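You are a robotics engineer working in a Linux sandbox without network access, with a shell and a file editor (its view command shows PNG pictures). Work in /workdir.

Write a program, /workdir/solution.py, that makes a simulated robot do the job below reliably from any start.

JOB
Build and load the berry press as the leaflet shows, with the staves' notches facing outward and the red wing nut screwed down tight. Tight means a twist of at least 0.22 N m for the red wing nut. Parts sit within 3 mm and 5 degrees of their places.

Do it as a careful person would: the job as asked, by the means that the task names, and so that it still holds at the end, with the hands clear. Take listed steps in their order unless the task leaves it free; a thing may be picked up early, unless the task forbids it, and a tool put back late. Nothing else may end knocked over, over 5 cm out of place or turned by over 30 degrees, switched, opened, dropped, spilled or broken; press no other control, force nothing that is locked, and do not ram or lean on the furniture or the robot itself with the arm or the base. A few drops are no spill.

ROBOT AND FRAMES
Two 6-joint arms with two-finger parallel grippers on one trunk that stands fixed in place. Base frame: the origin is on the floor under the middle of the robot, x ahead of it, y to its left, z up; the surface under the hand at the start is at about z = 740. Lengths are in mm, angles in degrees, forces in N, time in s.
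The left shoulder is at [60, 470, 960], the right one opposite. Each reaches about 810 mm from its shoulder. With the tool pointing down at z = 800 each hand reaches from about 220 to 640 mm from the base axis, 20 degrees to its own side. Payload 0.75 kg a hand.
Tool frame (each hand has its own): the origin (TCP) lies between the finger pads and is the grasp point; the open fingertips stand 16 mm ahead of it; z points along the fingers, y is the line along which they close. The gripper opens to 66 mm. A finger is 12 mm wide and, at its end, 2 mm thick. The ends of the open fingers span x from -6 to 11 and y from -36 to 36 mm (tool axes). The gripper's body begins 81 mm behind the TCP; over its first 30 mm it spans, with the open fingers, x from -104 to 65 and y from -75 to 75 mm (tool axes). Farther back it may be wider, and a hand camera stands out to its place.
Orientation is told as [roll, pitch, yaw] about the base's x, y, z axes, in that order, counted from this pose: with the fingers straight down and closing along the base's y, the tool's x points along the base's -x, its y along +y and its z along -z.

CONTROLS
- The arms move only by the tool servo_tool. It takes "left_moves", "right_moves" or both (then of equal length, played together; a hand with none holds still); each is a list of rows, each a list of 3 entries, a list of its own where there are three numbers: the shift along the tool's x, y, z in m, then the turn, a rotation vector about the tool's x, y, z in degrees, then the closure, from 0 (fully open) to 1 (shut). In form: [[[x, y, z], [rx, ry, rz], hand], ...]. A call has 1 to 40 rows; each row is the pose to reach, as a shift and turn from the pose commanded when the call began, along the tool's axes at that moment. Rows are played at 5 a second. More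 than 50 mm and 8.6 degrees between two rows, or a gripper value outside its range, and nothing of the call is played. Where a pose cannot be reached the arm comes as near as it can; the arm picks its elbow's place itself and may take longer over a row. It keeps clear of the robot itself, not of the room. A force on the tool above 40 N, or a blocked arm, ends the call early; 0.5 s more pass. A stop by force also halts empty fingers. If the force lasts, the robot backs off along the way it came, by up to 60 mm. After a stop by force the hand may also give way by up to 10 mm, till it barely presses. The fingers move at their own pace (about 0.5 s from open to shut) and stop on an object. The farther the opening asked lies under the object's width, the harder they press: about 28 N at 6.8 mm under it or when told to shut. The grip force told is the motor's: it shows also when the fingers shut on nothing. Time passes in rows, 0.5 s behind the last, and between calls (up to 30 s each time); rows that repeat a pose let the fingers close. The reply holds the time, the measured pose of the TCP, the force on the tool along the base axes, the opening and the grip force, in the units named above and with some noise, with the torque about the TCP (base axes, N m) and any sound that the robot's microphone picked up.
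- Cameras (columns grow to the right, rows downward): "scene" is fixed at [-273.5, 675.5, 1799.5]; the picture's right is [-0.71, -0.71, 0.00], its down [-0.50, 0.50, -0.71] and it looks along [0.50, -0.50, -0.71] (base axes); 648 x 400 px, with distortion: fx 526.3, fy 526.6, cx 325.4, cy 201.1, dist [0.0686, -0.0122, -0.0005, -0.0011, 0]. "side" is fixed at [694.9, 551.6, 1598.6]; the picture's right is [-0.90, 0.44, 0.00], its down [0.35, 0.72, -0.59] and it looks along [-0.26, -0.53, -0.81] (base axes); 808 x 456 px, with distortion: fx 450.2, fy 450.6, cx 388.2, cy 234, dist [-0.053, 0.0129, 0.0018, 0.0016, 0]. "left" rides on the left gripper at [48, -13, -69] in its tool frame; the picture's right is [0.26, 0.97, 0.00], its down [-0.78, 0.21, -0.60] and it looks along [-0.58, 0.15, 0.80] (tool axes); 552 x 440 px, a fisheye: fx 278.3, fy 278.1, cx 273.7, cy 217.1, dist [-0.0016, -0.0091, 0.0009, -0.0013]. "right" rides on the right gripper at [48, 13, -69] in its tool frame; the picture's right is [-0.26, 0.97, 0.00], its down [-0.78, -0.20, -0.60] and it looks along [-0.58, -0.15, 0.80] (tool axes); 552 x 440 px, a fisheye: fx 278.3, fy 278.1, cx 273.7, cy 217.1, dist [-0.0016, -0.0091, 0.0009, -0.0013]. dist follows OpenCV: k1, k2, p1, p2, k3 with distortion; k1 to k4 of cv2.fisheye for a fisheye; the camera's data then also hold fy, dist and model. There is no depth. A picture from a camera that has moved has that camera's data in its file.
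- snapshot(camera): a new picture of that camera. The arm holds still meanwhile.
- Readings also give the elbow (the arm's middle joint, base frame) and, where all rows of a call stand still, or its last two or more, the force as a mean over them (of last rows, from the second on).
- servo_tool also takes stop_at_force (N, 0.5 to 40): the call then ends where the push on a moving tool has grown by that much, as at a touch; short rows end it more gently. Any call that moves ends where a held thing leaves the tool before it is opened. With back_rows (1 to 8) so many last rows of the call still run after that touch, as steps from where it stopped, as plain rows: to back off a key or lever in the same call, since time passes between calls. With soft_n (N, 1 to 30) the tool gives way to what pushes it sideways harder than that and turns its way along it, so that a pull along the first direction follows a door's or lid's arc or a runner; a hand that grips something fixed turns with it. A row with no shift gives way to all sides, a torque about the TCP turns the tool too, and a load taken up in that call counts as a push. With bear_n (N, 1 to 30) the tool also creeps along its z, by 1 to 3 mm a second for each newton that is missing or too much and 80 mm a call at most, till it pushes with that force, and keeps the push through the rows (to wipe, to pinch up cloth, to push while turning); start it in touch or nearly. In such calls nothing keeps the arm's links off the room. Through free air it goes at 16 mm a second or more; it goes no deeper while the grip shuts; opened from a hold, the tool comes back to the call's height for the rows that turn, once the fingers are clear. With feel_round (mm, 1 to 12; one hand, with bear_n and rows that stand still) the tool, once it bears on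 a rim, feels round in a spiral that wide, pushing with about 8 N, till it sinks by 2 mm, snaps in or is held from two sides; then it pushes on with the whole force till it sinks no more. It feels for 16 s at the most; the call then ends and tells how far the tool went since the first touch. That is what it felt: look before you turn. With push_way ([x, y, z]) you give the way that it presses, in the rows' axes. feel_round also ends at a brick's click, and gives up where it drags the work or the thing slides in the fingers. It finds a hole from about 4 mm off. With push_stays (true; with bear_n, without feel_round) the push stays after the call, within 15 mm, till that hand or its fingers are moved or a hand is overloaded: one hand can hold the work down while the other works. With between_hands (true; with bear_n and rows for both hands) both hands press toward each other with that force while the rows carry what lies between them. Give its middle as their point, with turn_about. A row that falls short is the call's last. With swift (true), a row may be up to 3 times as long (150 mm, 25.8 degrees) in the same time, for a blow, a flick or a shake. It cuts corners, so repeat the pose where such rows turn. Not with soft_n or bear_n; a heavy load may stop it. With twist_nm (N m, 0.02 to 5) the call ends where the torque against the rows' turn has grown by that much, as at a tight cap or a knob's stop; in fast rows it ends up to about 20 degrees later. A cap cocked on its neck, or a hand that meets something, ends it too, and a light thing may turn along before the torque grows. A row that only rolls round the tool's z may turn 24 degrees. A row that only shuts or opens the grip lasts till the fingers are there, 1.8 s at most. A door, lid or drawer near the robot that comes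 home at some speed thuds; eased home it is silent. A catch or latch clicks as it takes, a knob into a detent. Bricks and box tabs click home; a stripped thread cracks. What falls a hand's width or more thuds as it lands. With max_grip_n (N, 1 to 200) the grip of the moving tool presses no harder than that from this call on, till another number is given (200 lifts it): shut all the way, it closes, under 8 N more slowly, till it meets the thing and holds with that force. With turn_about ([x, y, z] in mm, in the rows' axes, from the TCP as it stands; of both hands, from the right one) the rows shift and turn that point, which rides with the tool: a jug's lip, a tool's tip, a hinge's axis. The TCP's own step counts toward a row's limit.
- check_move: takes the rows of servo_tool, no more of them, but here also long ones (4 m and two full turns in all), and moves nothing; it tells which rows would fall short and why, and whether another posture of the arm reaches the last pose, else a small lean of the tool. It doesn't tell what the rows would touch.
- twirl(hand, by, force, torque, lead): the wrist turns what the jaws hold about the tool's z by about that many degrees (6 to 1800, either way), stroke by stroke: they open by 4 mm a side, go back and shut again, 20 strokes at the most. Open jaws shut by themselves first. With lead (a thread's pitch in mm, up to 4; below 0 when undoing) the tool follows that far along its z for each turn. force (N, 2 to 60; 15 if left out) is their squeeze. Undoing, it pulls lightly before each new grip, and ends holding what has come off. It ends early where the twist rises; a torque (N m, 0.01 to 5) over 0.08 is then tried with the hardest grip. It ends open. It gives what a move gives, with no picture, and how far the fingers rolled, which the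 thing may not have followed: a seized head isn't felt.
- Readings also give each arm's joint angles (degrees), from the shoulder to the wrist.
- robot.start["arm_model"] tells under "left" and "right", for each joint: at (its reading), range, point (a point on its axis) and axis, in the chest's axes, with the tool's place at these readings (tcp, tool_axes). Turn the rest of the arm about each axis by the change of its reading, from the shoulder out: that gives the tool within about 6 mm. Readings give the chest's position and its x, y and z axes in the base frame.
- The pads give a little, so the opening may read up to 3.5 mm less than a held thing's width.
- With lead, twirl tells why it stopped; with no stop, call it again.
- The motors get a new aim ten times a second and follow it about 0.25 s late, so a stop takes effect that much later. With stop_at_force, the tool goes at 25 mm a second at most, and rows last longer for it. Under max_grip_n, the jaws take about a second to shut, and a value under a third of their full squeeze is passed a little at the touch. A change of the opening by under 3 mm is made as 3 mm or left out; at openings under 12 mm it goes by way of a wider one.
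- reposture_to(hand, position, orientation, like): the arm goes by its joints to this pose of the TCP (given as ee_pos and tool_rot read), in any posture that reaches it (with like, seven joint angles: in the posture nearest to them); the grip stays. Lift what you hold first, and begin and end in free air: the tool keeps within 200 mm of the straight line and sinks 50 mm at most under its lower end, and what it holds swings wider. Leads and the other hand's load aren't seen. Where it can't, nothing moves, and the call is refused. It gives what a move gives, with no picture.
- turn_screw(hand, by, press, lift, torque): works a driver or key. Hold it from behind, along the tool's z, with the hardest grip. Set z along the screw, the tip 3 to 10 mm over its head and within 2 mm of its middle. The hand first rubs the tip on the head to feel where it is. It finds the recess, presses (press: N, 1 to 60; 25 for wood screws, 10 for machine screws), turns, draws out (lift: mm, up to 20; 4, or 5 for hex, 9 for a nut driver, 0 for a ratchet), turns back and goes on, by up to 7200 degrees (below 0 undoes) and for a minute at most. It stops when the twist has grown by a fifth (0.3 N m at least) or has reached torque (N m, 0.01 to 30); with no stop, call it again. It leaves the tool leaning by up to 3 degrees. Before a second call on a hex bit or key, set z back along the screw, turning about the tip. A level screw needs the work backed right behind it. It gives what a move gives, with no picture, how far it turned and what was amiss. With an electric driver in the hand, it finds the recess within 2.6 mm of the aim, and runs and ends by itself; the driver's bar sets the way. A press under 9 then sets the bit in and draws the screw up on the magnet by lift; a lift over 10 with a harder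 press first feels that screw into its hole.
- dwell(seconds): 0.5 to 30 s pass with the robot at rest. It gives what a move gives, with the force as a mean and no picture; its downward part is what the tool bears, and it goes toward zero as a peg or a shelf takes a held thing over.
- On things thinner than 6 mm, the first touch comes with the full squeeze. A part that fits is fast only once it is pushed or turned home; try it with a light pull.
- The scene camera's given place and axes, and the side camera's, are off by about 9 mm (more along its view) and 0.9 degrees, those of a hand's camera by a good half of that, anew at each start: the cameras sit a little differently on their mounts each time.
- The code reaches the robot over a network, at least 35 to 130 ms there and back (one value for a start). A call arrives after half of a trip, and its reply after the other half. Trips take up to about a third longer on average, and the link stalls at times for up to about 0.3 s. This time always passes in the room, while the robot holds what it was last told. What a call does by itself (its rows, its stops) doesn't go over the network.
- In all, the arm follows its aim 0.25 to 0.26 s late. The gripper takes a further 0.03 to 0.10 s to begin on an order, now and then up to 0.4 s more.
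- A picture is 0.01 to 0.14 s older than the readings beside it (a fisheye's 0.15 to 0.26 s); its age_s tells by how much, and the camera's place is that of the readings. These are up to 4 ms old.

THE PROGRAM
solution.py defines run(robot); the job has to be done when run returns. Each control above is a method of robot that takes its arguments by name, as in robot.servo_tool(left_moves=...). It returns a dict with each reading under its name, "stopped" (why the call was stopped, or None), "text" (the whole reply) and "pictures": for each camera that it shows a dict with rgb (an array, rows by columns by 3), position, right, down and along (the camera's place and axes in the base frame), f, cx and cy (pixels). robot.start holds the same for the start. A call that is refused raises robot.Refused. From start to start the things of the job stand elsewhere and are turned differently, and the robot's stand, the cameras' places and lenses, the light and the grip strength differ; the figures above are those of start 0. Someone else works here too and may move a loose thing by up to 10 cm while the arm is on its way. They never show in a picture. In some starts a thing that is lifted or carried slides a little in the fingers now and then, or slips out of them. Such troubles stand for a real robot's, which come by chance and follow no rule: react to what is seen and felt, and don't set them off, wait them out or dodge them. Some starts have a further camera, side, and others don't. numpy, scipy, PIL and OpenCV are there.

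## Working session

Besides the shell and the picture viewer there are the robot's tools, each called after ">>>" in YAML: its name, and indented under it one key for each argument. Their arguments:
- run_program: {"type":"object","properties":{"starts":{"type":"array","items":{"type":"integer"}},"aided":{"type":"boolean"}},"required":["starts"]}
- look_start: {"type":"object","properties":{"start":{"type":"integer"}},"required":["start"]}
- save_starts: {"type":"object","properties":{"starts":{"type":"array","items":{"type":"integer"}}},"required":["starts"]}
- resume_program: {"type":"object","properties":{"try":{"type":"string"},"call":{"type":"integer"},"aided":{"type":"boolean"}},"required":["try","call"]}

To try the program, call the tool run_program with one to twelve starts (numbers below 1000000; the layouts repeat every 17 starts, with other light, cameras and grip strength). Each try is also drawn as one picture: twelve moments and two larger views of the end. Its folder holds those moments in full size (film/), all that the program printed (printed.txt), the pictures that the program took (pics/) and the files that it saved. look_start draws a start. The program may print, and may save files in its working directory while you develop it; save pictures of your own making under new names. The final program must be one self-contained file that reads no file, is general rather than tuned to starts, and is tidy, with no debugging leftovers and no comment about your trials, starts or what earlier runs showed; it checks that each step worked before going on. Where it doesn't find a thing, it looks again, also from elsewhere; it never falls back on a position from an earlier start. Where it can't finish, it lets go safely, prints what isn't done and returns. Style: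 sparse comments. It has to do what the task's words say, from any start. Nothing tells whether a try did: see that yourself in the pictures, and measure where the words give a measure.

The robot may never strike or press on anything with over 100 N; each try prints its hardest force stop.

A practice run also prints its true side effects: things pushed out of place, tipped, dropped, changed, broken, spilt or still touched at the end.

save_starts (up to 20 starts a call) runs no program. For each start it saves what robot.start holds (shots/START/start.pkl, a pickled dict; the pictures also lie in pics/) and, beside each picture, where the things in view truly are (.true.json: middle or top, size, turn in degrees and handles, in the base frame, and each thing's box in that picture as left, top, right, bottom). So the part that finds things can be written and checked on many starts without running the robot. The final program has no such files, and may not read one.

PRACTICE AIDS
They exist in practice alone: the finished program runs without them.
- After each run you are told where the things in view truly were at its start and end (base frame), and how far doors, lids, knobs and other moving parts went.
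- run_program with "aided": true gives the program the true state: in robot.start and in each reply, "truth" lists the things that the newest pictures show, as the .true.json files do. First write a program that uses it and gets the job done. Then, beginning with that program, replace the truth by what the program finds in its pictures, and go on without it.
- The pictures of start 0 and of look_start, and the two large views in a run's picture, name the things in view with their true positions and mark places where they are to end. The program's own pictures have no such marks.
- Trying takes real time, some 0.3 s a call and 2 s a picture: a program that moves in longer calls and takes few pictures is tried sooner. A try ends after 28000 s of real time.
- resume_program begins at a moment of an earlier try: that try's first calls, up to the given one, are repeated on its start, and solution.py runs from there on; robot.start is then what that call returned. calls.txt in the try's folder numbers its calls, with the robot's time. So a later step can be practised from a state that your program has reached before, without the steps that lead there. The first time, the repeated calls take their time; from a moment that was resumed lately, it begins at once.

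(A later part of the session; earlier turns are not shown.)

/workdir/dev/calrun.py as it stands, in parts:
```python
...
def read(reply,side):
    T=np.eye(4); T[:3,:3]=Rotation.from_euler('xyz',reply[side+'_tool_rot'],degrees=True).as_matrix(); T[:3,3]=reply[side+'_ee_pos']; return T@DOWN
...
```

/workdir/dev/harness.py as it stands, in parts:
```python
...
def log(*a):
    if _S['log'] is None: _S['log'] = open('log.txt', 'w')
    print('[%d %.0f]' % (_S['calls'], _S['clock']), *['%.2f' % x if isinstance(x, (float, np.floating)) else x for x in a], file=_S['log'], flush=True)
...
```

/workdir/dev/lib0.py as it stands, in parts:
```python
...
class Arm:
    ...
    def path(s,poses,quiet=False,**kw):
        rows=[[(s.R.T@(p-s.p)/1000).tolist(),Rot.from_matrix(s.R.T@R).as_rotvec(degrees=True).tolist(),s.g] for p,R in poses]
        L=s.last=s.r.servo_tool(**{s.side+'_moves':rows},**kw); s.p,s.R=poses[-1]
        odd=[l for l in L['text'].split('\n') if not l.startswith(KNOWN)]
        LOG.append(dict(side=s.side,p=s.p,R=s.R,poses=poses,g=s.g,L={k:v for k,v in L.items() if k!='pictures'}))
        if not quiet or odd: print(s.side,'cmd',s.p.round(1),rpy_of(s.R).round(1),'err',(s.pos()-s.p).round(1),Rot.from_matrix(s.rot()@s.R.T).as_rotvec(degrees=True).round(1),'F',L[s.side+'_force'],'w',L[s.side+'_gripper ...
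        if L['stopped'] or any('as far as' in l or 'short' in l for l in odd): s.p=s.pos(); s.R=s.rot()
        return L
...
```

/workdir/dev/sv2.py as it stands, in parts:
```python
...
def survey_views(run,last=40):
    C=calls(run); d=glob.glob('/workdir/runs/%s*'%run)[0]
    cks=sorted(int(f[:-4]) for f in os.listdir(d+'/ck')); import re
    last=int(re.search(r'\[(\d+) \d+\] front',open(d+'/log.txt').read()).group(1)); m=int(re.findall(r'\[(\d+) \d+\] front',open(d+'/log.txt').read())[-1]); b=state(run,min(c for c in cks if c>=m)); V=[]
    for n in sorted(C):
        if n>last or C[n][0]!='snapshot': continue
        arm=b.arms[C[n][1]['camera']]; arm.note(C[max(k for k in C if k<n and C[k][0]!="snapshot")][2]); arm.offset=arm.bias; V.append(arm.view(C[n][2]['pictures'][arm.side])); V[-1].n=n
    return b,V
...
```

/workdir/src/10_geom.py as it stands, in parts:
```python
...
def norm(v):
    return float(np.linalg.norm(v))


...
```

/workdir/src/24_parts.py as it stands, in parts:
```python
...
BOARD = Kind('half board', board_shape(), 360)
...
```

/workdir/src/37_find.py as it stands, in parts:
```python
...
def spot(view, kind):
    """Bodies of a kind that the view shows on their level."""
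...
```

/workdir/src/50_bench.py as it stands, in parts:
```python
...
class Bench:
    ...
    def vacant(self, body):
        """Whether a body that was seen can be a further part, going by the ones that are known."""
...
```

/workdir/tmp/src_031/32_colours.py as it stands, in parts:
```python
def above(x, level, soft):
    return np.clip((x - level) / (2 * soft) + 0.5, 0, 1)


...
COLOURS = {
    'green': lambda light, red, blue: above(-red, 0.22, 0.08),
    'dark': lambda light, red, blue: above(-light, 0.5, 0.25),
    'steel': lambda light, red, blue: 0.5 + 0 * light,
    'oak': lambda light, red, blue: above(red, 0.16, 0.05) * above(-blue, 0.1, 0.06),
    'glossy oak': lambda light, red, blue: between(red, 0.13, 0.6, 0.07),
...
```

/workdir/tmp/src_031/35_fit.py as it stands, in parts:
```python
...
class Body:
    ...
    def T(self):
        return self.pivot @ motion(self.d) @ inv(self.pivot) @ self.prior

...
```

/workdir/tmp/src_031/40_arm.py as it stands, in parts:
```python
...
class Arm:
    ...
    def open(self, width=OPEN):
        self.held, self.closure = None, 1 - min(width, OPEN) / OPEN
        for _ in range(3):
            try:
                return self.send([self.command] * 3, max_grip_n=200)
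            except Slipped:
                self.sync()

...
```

```bash
cd /workdir/dev && cat > sv3.py <<'EOF'
from sv2 import *
import sv2
VAR={'k17':COLOURS['beech'],'k35':lambda light, red, blue: above(red - blue + 0.35 * light, 0.085, 0.07) * above(-red, -0.21, 0.04),
 'k28':lambda light, red, blue: above(red - blue + np.maximum(0.28 * light, 0.35 * light), 0.085, 0.07) * above(-red, -0.21, 0.04)}
runs=[os.path.basename(d) for d in sorted(glob.glob('/workdir/runs/02[78]_*')+glob.glob('/workdir/runs/03[12]_*'))][int(sys.argv[1])::2]
for run in runs:
    try: b,V=survey_views(run)
    except Exception as e: print(run,'x',repr(e)[:40]); continue
    b.things=[t for t in b.things if t.kind is not BOARD]; s=''
    for name,f in VAR.items():
        COLOURS['beech']=f
        for v in V: v.masks.pop('beech',None)
        B=sorted((x for v in V for x in spot(v,BOARD) if b.vacant(x)),key=lambda x:-x.merit); K=[]
        for x in B:
            if all(norm(x.T[:2,3]-y.T[:2,3])>50 for y in K): K.append(x)
        s+=' | '+' '.join('%.2f'%x.merit for x in K[:3]).ljust(14)
    print(run[4:].replace('start','').ljust(4),s,flush=True)
EOF
(OMP_NUM_THREADS=1 python3 sv3.py 0 > ../tmp/sv0.txt 2>&1 &  OMP_NUM_THREADS=1 python3 sv3.py 1 > ../tmp/sv1.txt 2>&1; wait); cat ../tmp/sv0.txt ../tmp/sv1.txt
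```

```text
54    | 0.86 0.72 0.07 | 0.94 0.87      | 0.94 0.88     
56    | 0.80 0.61 0.10 | 0.86 0.78      | 0.84 0.77     
58    | 0.82 0.31 0.18 | 0.96 0.87      | 0.85 0.79 0.06
60    | 0.85 0.84      | 0.86 0.86      | 0.86 0.86     
62    | 0.88 0.64 0.12 | 0.78 0.55 0.10 | 0.85 0.61 0.11
64    | 0.63 0.62 0.18 | 0.71 0.68 0.07 | 0.67 0.64 0.14
66    | 0.90 0.77 0.11 | 0.91 0.81      | 0.92 0.82     
72    | 0.89 0.83 0.12 | 0.89 0.82 0.06 | 0.90 0.83 0.07
74    | 0.82 0.62 0.20 | 0.86 0.63 0.08 | 0.86 0.63 0.13
76    | 0.98 0.84 0.09 | 0.99 0.82      | 0.99 0.85     
78    | 0.94 0.89 0.10 | 0.95 0.86      | 0.95 0.88 0.06
100   | 0.90 0.75 0.13 | 0.94 0.78 0.04 | 0.92 0.78 0.05
103   | 0.92 0.82 0.13 | 0.96 0.85 0.06 | 0.95 0.85 0.07
106   | 0.68 0.59 0.11 | 0.66 0.60 0.06 | 0.70 0.65 0.07
55    | 0.91 0.84 0.08 | 0.88 0.78      | 0.91 0.81 0.06
57    | 0.86 0.20 0.18 | 0.87 0.29 0.07 | 0.86 0.24 0.09
59    | 0.97 0.74 0.07 | 1.02 0.78      | 1.01 0.78     
61    | 0.88 0.71 0.21 | 0.90 0.68 0.11 | 0.89 0.70 0.11
63    | 0.97 0.92 0.07 | 1.12 0.88      | 1.12 0.90     
65    | 0.66 0.21 0.13 | 0.76 0.38 0.05 | 0.74 0.37 0.09
67    | 0.89 0.89 0.10 | 1.06 0.88      | 1.07 0.90     
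73    | 0.92 0.81 0.09 | 0.82 0.81      | 0.89 0.86     
75    | 0.87 0.55 0.06 | 1.10 0.92      | 1.07 0.93     
77    | 0.78 0.78      | 0.88 0.83      | 0.86 0.82     
79    | 0.82 0.51 0.07 | 0.76 0.49 0.06 | 0.80 0.49 0.07
101   | 0.86 0.55 0.16 | 1.08 0.91      | 1.03 0.90 0.08
105   | 0.63 0.16 0.13 | 0.74 0.64 0.06 | 0.64 0.61 0.10
108   | 0.92 0.77      | 0.91 0.83      | 0.93 0.83     
```

```bash
cd /workdir/dev && python3 - <<'EOF'
import re,numpy as np,glob
np.set_printoptions(precision=1,suppress=True)
true={100:(573,376),101:(463,250.6),103:(611.6,348.8),105:(561,194),106:(539.6,410),108:(525.5,356)}
for s,t in true.items():
    L=open('/workdir/runs/032_start%d/log.txt'%s).read().split('RESULT staves')[0]
    g=np.array(re.findall(r'group rack \[(.*?)\]',L)[-1].split(),float)
    S=np.array([m.split() for m in re.findall(r'sight stave score 0\.[5-9].*?\] \[(.*?)\]',L)],float); S=S[:7]
    E=[np.array(m[1].split(),float) for m in re.findall(r'study stave .*? \[(.*?)\] lean \d+ TRUE \[(.*?)\]',L) if np.hypot(*(np.array(m[0].split(),float)[:2]-t))<200]; E=[e for e in E if abs(e).max()<13]
    print(s,'rack err',g[:2]-t,'sight corr',np.median(S[:,:3],0),'study err',np.mean(E,0) if E else None)
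EOF
```

```text
100 rack err [1.4 6.4] sight corr [ 0.3 -0.8  1. ] study err None
101 rack err [ 3.  -5.4] sight corr [-1.   0.7  1.4] study err [ 4.3 -4.7 -3.8]
103 rack err [ 9.8 -4. ] sight corr [ 0.2 -0.2  0.6] study err [ 7.1 -3.4  2.3]
105 rack err [ 3.8 -0.3] sight corr [-1.9 -0.7  1.3] study err [ 6.6 -0.4 -4.2]
106 rack err [-2.6  2.1] sight corr [-1.1  0.   1.8] study err [-1.5  1.6 -2.9]
108 rack err [ 9.  -1.1] sight corr [-0.9 -0.7  2.4] study err [ 9.9 -1.1 -3.3]
```

```bash
cd /workdir && wc -l src/*.py && cat src/10_geom.py src/15_kin.py src/18_shape.py
```

```text
    92 src/10_geom.py
    37 src/15_kin.py
   137 src/18_shape.py
    41 src/20_shapes.py
    27 src/22_base.py
    96 src/24_parts.py
    41 src/30_view.py
    31 src/32_colours.py
   161 src/35_fit.py
   131 src/37_find.py
    44 src/38_calib.py
    87 src/39_seek.py
   190 src/40_arm.py
   180 src/45_plan.py
   359 src/50_bench.py
   172 src/55_planner.py
   257 src/60_hands.py
   223 src/70_job.py
  2306 total
from collections import Counter
from contextlib import contextmanager
from copy import copy
from functools import lru_cache, partial
from itertools import islice, product

import numpy as np
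import cv2
from scipy.ndimage import maximum_filter1d
from scipy.optimize import least_squares
from scipy.spatial import ConvexHull, cKDTree
from scipy.spatial.transform import Rotation

TABLE = 740.0
EX, EY, EZ = np.eye(3)


# ---------------------------------------------------------------- geometry

def unit(v):
    v = np.asarray(v, float)
    return v / (np.linalg.norm(v, axis=-1, keepdims=True) + 1e-12)


def norm(v):
    return float(np.linalg.norm(v))


def wrap(a, period=360.0):
    return (a + period / 2) % period - period / 2


def heading(v):
    return float(np.degrees(np.arctan2(v[1], v[0])))


def polar(angle, r=1.0, z=0.0):
    return np.array([r * np.cos(np.radians(angle)), r * np.sin(np.radians(angle)), z])


def pose(x=0.0, y=0.0, z=0.0, yaw=0.0):
    T = turn(EZ * yaw)
    T[:3, 3] = x, y, z
    return T


def turn(rotvec):
    T = np.eye(4)
    T[:3, :3] = cv2.Rodrigues(np.radians(rotvec))[0]
    return T


def motion(d):
    """Pose from a shift (mm) and a rotation vector (degrees)."""
    T = turn(d[3:])
    T[:3, 3] = d[:3]
    return T


def offset(T):
    return np.r_[T[:3, 3], Rotation.from_matrix(T[:3, :3]).as_rotvec(degrees=True)]


def inv(T):
    M = np.eye(4)
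    M[:3, :3] = T[:3, :3].T
    M[:3, 3] = -T[:3, :3].T @ T[:3, 3]
    return M


def apply(T, P):
    return np.asarray(P, float) @ T[:3, :3].T + T[:3, 3]


def shifted(T, d):
    M = T.copy()
    M[:3, 3] += d
    return M


def yaw_of(T):
    return heading(T[:3, 0])


def lean_of(T):
    return float(np.degrees(np.arccos(np.clip(T[2, 2], -1, 1))))


def gap(A, B):
    """Distance and angle between two poses."""
    d = offset(inv(A) @ B)
    return norm(d[:3]), norm(d[3:])


# ---------------------------------------------------------------- kinematics

SHOULDER = {'left': np.array([60.0, 470.0, 960.0]), 'right': np.array([60.0, -470.0, 960.0])}
DOWN = turn(EY * 180)
UPPER, FORE, HAND = np.array([59.55, 0, 300.0]), 300.0, 199.8
REACH = 590.0
PLATFORM = np.array([160.0, 838.0])  # its front face and its top


def forward(side, q):
    T = pose(*SHOULDER[side], q[0]) @ turn(EY * q[1]) @ pose(*UPPER) @ turn(EY * q[2]) @ pose(z=FORE, yaw=q[3])
    return T @ turn(EY * q[4]) @ pose(z=HAND, yaw=q[5])


def wrist(side, T):
    return T[:3, 3] - HAND * T[:3, 2] - SHOULDER[side]


def joints(side, T):
    w, upper, bend = wrist(side, T), norm(UPPER), np.arctan2(UPPER[0], UPPER[2])
    elbow = np.arccos(np.clip((w @ w - upper ** 2 - FORE ** 2) / (2 * FORE * upper), -1, 1))
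    lift = np.arctan2(np.hypot(w[0], w[1]), w[2]) - np.arctan2(FORE * np.sin(elbow), upper + FORE * np.cos(elbow))
    q = np.r_[heading(w), np.degrees([lift - bend, elbow + bend])]
    M = (inv(pose(yaw=q[0]) @ turn(EY * (q[1] + q[2]))) @ T)[:3, :3]
    return np.r_[q, heading(M[:, 2]), np.degrees(np.arccos(np.clip(M[2, 2], -1, 1))), heading(M[2] * [-1, 1, 1])]


def change(A, B):
    """Shift and turn from pose A to pose B, along the base axes."""
    return np.r_[B[:3, 3] - A[:3, 3], Rotation.from_matrix(B[:3, :3] @ A[:3, :3].T).as_rotvec(degrees=True)]


def jacobian(side, q):
    T = forward(side, q)
    return np.transpose([change(T, forward(side, q + 0.01 * e)) / 0.01 for e in np.eye(6)])


# ---------------------------------------------------------------- shapes

class Shape:
    """Convex pieces and turned profiles, with points along their edges."""

    def __init__(self, colour=None):
        self.colour, self.cover = colour, self
        self.edges = np.zeros((0, 14))
        self.hulls, self.cones, self.corners, self.faces, self.skins = [], [], [], [], {}

    def add_edges(self, P, T, Na, Nb, crease, weight):
        n = len(P)
        cols = [np.broadcast_to(c, (n, 3)) for c in (P, T, Na, Nb)]
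        self.edges = np.vstack([self.edges, np.c_[(*cols, np.full(n, crease), np.full(n, weight))]])

    def hull(self, points, step=4.0, weight=1.0, sharp=20.0, keep=None):
        points = np.asarray(points, float)
        h = ConvexHull(points)
        self.hulls.append(h.equations[np.unique(h.equations.round(4), axis=0, return_index=True)[1]])
        self.corners.append(points[h.vertices])
        self.faces.extend(points[h.simplices])
        for i, tri in enumerate(h.simplices if weight else []):
            for k, j in enumerate(h.neighbors[i]):
                na, nb = h.equations[i, :3], h.equations[j, :3]
                if j < i or na @ nb > 0.9999:
                    continue
                a, b = points[np.delete(tri, k)]
                n = int(norm(b - a) / step + 0.7)
                if n and (keep is None or keep(a, b)):
                    P = a + np.outer((np.arange(n) + 0.5) / n, b - a)
                    self.add_edges(P, unit(b - a), na, nb, na @ nb < np.cos(np.radians(sharp)), weight)
        return self

    def box(self, x, y, z, at=np.eye(4), **options):
        return self.hull(apply(at, [(a, b, c) for a in x for b in y for c in z]), **options)

    def prism(self, section, x, at=np.eye(4), **options):
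        """A section in y and z, drawn out along x."""
        return self.hull(apply(at, [(a, b, c) for a in x for b, c in section]), **options)

    def lathe(self, profile, centre=(0.0, 0.0), step=4.0, weight=1.0, sharp=20.0, hide=()):
        """A closed profile of (r, z), counterclockwise, turned about an upright axis."""
        prof = np.asarray(profile, float)
        side = unit(np.roll(prof, -1, 0) - prof)
        normals = np.c_[side[:, 1], -side[:, 0]]
        for i, (r, z) in enumerate(prof):
            nxt = prof[(i + 1) % len(prof)]
            if max(r, nxt[0]) > 0:
                self.cones.append([*centre, r, z, *nxt, *normals[i], step, weight])
            if r > 0:
                n = int(2 * np.pi * r / step) + 6
                a = (np.arange(n) + 0.37 * i) * 2 * np.pi / n
                out = np.c_[np.cos(a), np.sin(a), 0 * a]
                P = out * r + [*centre, z]
                na, nb = (out * m[0] + EZ * m[1] for m in (normals[i - 1], normals[i]))
                self.corners.append(P[::max(1, n // 16)])
                if weight and i not in hide:
                    crease = normals[i - 1] @ normals[i] < np.cos(np.radians(sharp))
                    self.add_edges(P, np.cross(EZ, out), na, nb, crease, weight)
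        return self

    def outline(self, eye):
        """Edge points that face the eye: place, direction, outward normal (0 at creases), weight."""
        E = self.edges
        to_eye = unit(eye - E[:, :3])
        fa, fb = (E[:, 6:9] * to_eye).sum(1), (E[:, 9:12] * to_eye).sum(1)
        rim = fa * fb < 0
        ok = rim | ((E[:, 12] > 0) & (np.minimum(fa, fb) > 0))
        rows = [np.c_[E[:, :6], unit(E[:, 6:9] + E[:, 9:12]) * rim[:, None], E[:, 13]][ok]]
        for cx, cy, r0, z0, r1, z1, a, b, step, weight in self.cones:
            e = eye - [cx, cy, 0]
            c = (r0 - b * (e[2] - z0) / a) / np.hypot(e[0], e[1] + 1e-9) if a > 0.3 and weight else 2
            n = int(np.hypot(r1 - r0, z1 - z0) / step + 0.5)
            for s in (-1, 1) if abs(c) < 1 and n else ():
                out = polar(heading(e) + s * np.degrees(np.arccos(c)))
                p0, p1 = out * r0 + [cx, cy, z0], out * r1 + [cx, cy, z1]
                P = p0 + np.outer((np.arange(n) + 0.5) / n, p1 - p0)
                rows.append(np.c_[P, np.tile(np.r_[unit(p1 - p0), out * a + EZ * b, weight], (n, 1))])
        return np.vstack(rows)

    def hides(self, eye, P, slack=0.5):
        """Which of the points lie behind this shape as seen from the eye."""
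        hidden = np.zeros(len(P), bool)
        D = P - eye
        length = np.linalg.norm(D, axis=1)
        D = D / length[:, None]
        mid, size = self.ball()
        along = D @ (mid - eye)
        near = np.flatnonzero((norm(mid - eye) ** 2 - along ** 2 < size ** 2) & (length > along - size))
        D, end, hit = D[near], length[near] - slack, hidden[near]
        with np.errstate(divide='ignore', invalid='ignore'):
            for planes in self.hulls if len(near) else ():
                rate = D @ planes[:, :3].T
                t = -(planes[:, :3] @ eye + planes[:, 3] + 0.05) / rate
                enter, leave = np.where(rate < 0, t, 0).max(1), np.where(rate >= 0, t, 1e9).min(1)
                hit |= enter < np.minimum(leave, end)
            for cx, cy, r0, z0, r1, z1, a, b, _, _ in self.cones if len(near) else ():
                e = eye - [cx, cy, 0]
                if abs(a) < 1e-6:
                    roots = [(z0 - e[2]) / D[:, 2]]
                else:
                    k, m = r0 - b * (e[2] - z0) / a, -b * D[:, 2] / a
                    A, B = (D[:, :2] ** 2).sum(1) - m * m, D[:, :2] @ e[:2] - k * m
                    root = np.sqrt(B * B - A * (e[:2] @ e[:2] - k * k) - 1e-3)
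                    roots = [(-B - root) / A, (-B + root) / A]
                for t in roots:
                    X = e + D * t[:, None]
                    s = (np.hypot(X[:, 0], X[:, 1]) - r0) / (r1 - r0) if abs(a) < 1e-6 else (X[:, 2] - z0) / (z1 - z0)
                    hit |= (t > 0) & (t < end - slack) & (s >= 0) & (s <= 1)
        hidden[near] = hit
        return hidden

    def ball(self):
        if not hasattr(self, 'points'):
            self.points = np.vstack(self.corners)
            self.middle = (self.points.min(0) + self.points.max(0)) / 2
            self.size = np.linalg.norm(self.points - self.middle, axis=1).max() + 2
        return self.middle, self.size

    def skin(self, step):
        """Points all over the surface, about a step apart."""
        if step not in self.skins:
            P = []
            for a, b, c in self.faces:
                n = int(max(norm(a - b), norm(b - c), norm(c - a)) / step * 1.5) + 1
                u, v = np.triu_indices(n + 1)
                P.append(a + np.outer(u, b - c) / n + np.outer(v, c - a) / n)
            for cx, cy, r0, z0, r1, z1, *_ in self.cones:
                for r, z in np.linspace((r0, z0), (r1, z1), int(np.hypot(r1 - r0, z1 - z0) / step) + 2):
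                    a = np.linspace(0, 2 * np.pi, int(2 * np.pi * r / step) + 2)
                    P.append(np.c_[cx + r * np.cos(a), cy + r * np.sin(a), z + 0 * a])
            P = np.vstack(P)
            P = P[np.argsort(-np.linalg.norm(P - self.ball()[0], axis=1))]
            self.skins[step] = P[np.unique(np.floor(P / step), axis=0, return_index=True)[1]]
        return self.skins[step]
```

```bash
cd /workdir && cat src/20_shapes.py src/22_base.py src/24_parts.py
```

```text
def finger_shape(side):
    def points(rows):
        return [(x, side * y, z) for x, y, z in rows]
    blade = [(8.8, 0, 16), (-0.9, 0, 16), (8.8, 2.1, 16), (-0.9, 2.1, 16),
             (20.2, 5.7, -42), (20.2, 27.8, -42), (-25.8, 6.9, -54), (-25.8, 26, -54)]
    shape = Shape('dark').hull(points(blade), step=1.5, sharp=120, keep=lambda a, b: max(a[2], b[2]) > 0)
    swollen = [(x + np.sign(x - 4), y + (1 if i % 2 * (i > 3) or i in (2, 3) else -1), z + 1) for i, (x, y, z) in enumerate(blade)]
    shape.cover = Shape().hull(points(swollen), weight=0)
    knuckle = [(21, -41), (26, -46), (28, -54), (25, -61), (20, -80), (-26, -80), (-27, -52)]
    shape.cover.hull(points([(x, y, z) for x, z in knuckle for y in (4.5, 29)]), weight=0)
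    return shape


FINGERS = {side: finger_shape(side) for side in (-1, 1)}


def fingers(width, **options):
    return [Body(FINGERS[side], pose(y=side * width / 2), **options) for side in (-1, 1)]


def hand_shape(side):
    body = Shape().box((-26, 26), (-76, 76), (-112, -76), weight=0).box((-104, -20), (-24, 24), (-140, -92), weight=0)
    return body.box((25, 68), (side * 3, side * 25), (-95, -66), weight=0).box((-35, 35), (-35, 35), (-235, -110), weight=0)


HANDS = {'left': hand_shape(-1), 'right': hand_shape(1)}


@lru_cache(None)
def hand_cloud(side, width):
    """Points on the gripper's body and its fingers, in the tool's frame; a narrow gap between the fingers counts as solid."""
    clouds = [HANDS[side].skin(7)]
    for way, finger in FINGERS.items():
        tip, rest = finger.skin(2), finger.cover.skin(5)
        points = np.vstack([tip[tip[:, 2] > -25], rest[rest[:, 2] <= -25]])
        clouds.append(points + EY * way * width / 2)
    if width < 26:
        clouds.append(points[::3] * [1, 0, 1])
    return np.vstack(clouds)


def base_shape():
    s = Shape('green').lathe([(0, 39.7), (91.6, 39.7), (93.5, 46), (97, 62), (91.5, 62), (91.5, FLOOR), (0, FLOOR)], hide=(5,), sharp=40)
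    top, slant = 67.3, np.tan(np.radians(18))
    for k in range(10):
        at = pose(yaw=18 + 36 * k)
        wall = [(77.3, FLOOR), (77.3, top), (72.1, top), (70.2, 64.6), (70.2, FLOOR)]
        s.hull(apply(at, [(r, side * r * slant, z) for side in (-1, 1) for r, z in wall]), sharp=35,
               keep=lambda a, b: min(a[2], b[2]) > 60 and norm(a - b) > 20)
        lip = [(50.6, FLOOR), (50.6, top), (54.2, top), (55.2, 65.5), (55.2, FLOOR)]
        s.hull(apply(at, [(r, y, z) for y in (-10, 10) for r, z in lip]), sharp=35, keep=lambda a, b: max(a[2], b[2]) > 60)
        wedge = [(59, 3.2, FLOOR), (59, 3.2, 64), (59.6, 2.2, top), (73.4, 7.9, FLOOR), (73.4, 7.9, 64), (73.4, 6.7, top)]
        s.hull(apply(pose(yaw=36 * k), [(r, side * y, z) for side in (-1, 1) for r, y, z in wedge]), sharp=35,
               keep=lambda a, b: min(a[2], b[2]) > 66)
    s.prism([(-9.1, FLOOR), (9.1, FLOOR), (6.4, 57.4), (-6.4, 57.4)], (-46, 46))
    leg = [(105.7, 10, 2.5), (88, 10, 2.5), (76.6, 12.8, 39.7), (50, 12.8, 39.7)]
    for a in (90, 210, 330):
        s.hull(apply(pose(yaw=a), [(r, side * y, z) for side in (-1, 1) for r, y, z in leg]), keep=lambda a, b: min(a[2], b[2]) < 30)
    return s


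FLOOR, SPINDLE_TOP = 50.0, 216.0
BASE = base_shape()
SPINDLE = Shape('steel').lathe([(0, 57), (6.9, 57), (6.9, SPINDLE_TOP - 4), (3.9, SPINDLE_TOP), (0, SPINDLE_TOP)], hide=(1,))
PRESS = [(BASE, np.eye(4)), (SPINDLE, np.eye(4))]
SPOUT = Shape().box((-8, 8), (-127, -85), (15, 50), weight=0)


def arc(r, y, n):
    a = np.degrees(np.arcsin(y / r))
    return [polar(b, r)[:2] for b in np.linspace(a, 180 - a, n)]


def stave_shape():
    trunk = [(a * x, b * y, z) for a in (-1, 1) for b in (-1, 1) for x, y, z in ((13.6, 6.2, 0), (14.5, 7, 5), (14.5, 7, 77.6))]
    tenon = [(14.5, -7, 77.6), (14.5, 1.6, 77.6), (14.5, 1.6, 90), (13.3, -1.8, 95), (13.3, -6.8, 95), (14.5, -7, 90)]
    s = Shape('oak').hull(trunk, step=2, sharp=40)
    return s.hull([(a * x, y, z) for a in (-1, 1) for x, y, z in tenon], step=2, sharp=40)


def hoop_shape(Ri=67, Ro=73, H=16, L=91.5, lw=10.2, Rc=68.5, zc=7):
    s = Shape('green').lathe([(Rc, 0), (Ro, 0), (Ro, H), (Ri, H), (Ri, zc)], sharp=50)
    for side in (-1, 1):
        s.box((side * (Ro - 1), side * L), (-lw, lw), (0, H), step=2.5)
    return s


def bag_shape():
    rings = ((43.7, 13.2, 0), (48.9, 11.1, 17.6), (47.7, 10.7, 53), (45.4, 12.5, 59.1), (38, 19.5, 62))
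    return Shape('berry').hull([(x, y - 29.5, z) for r, flat, z in rings for x, y in arc(r, flat, 17)], step=3, sharp=80)


def board_shape(R=53, H=13.7, ky=28, kr=7.8, kb=5.8, kh=40, y0=0.3, hr=9):
    s = Shape('beech')
    outer, inner = arc(R, y0, 25), arc(hr, y0, 5)
    for k in range(4):
        s.hull([(x, y - 26.5, z) for x, y in outer[6 * k:6 * k + 7] + inner[k:k + 2] for z in (0, H)], step=3, sharp=40,
               keep=lambda a, b: norm(a - b) < 30 or max(a[1], b[1]) < -26)
    return s.lathe([(0, H), (kb, H), (kr, kh), (0, kh)], centre=(0, ky - 26.5), step=2, hide=(1,))


def block_shape():
    return Shape('walnut').box((-11.1, 11.1), (-27.1, 27.1), (0.9, 35.1), step=2.5)


def plate_shape(R=37.6, t=5.5, rb=15.8, H=19.5, rh=7.6):
    s = Shape('grey').lathe([(rh, t - 0.5), (R, t - 0.5), (R, t), (rb, t), (rb, H), (rh, H)], step=2.5, hide=(0,))
    return s.lathe([(rh, 0), (R - 1, 0), (R - 1, t - 1), (rh, t - 1)], weight=0)


def nut_shape(R=16.6, H=24.8, rh=6.7, L=44.5, t=5.3, z0=5.4, z1=24.4, ze=13.8, xe=33):
    s = Shape('red').lathe([(rh, 0), (R, 0), (R, H), (rh, H)], step=2.5)
    for side in (-1, 1):
        s.hull([(side * x, y, z) for y in (-t, t) for x, z in ((14, z0), (xe, z0), (L, ze), (L, z1), (14, z1))], step=2.5, sharp=50)
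    return s


def rack_shape():
    s = Shape().box((-116, 116), (-44, 44), (-8, 0), weight=0)
    for y in ((-44, -38.5), (-22.5, -16), (16, 22.5), (38.5, 44)):
        s.box((-116, 116), y, (0, 10), weight=0)
    return s


class Kind:
    """A kind of part, or a group of them: shape, the turn after which it looks the same, and its level as supplied."""

    def __init__(self, name, shape, period, level=TABLE, slots=(np.eye(4),), reversible=False):
        self.name, self.shape, self.period, self.level, self.reversible = name, shape, period, level, reversible
        self.parts = [(shape, at) for at in slots]
        corners = np.vstack([apply(at, np.vstack(shape.corners)) for at in slots])
        self.middle = (corners.min(0) + corners.max(0)) / 2
        self.radius = np.linalg.norm(corners - self.middle, axis=1).max()

    def resting(self, rotvec):
        """The pose, over the origin and touching its level, of a part that is turned so."""
        T = turn(rotvec) @ pose(*-self.middle)
        return shifted(T, -apply(T, self.shape.skin(4))[:, 2].min() * EZ)

    def settled(self, T):
        """A measured pose, made upright where it is nearly so and kept out of the table."""
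        if self.reversible and lean_of(T) > 90:
            T = T @ pose(*self.middle) @ turn(180 * EX) @ pose(*-self.middle)
        p = apply(T, self.middle)
        for level in (TABLE, self.level):
            if lean_of(T) < 6 and abs(p[2] - self.middle[2] - level) < 4.5:
                return pose(p[0], p[1], level, yaw_of(T)) @ pose(*-self.middle[:2])
        return shifted(T, max(0, TABLE - apply(T, self.shape.skin(4))[:, 2].min()) * EZ)


BAG = Kind('pulp bag', bag_shape(), 360, TABLE + 4)
STAVE = Kind('stave', stave_shape(), 360, TABLE + 8)
HOOP = Kind('hoop', hoop_shape(), 180, reversible=True)
BOARD = Kind('half board', board_shape(), 360)
BLOCK = Kind('block', block_shape(), 180, reversible=True)
PLATE = Kind('plate', plate_shape(), 15)
NUT = Kind('wing nut', nut_shape(), 180)
BAG_PAIR = Kind('tray', BAG.shape, 180, BAG.level, [pose(yaw=a) @ pose(y=35) for a in (0, 180)])
STAVE_ROWS = Kind('rack', STAVE.shape, 360, STAVE.level, [pose(x, y) for y in (30, -30) for x in range(-88, 89, 44)])
RACK = Kind('rack', rack_shape(), 180)
TRAY = Kind('tray', Shape().box((-68, 68), (-77, 77), (-4, 12), weight=0), 180)
HEAP = Kind('heap', Shape().box((-45, 45), (-45, 45), (95, 100), weight=0), 90)
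```

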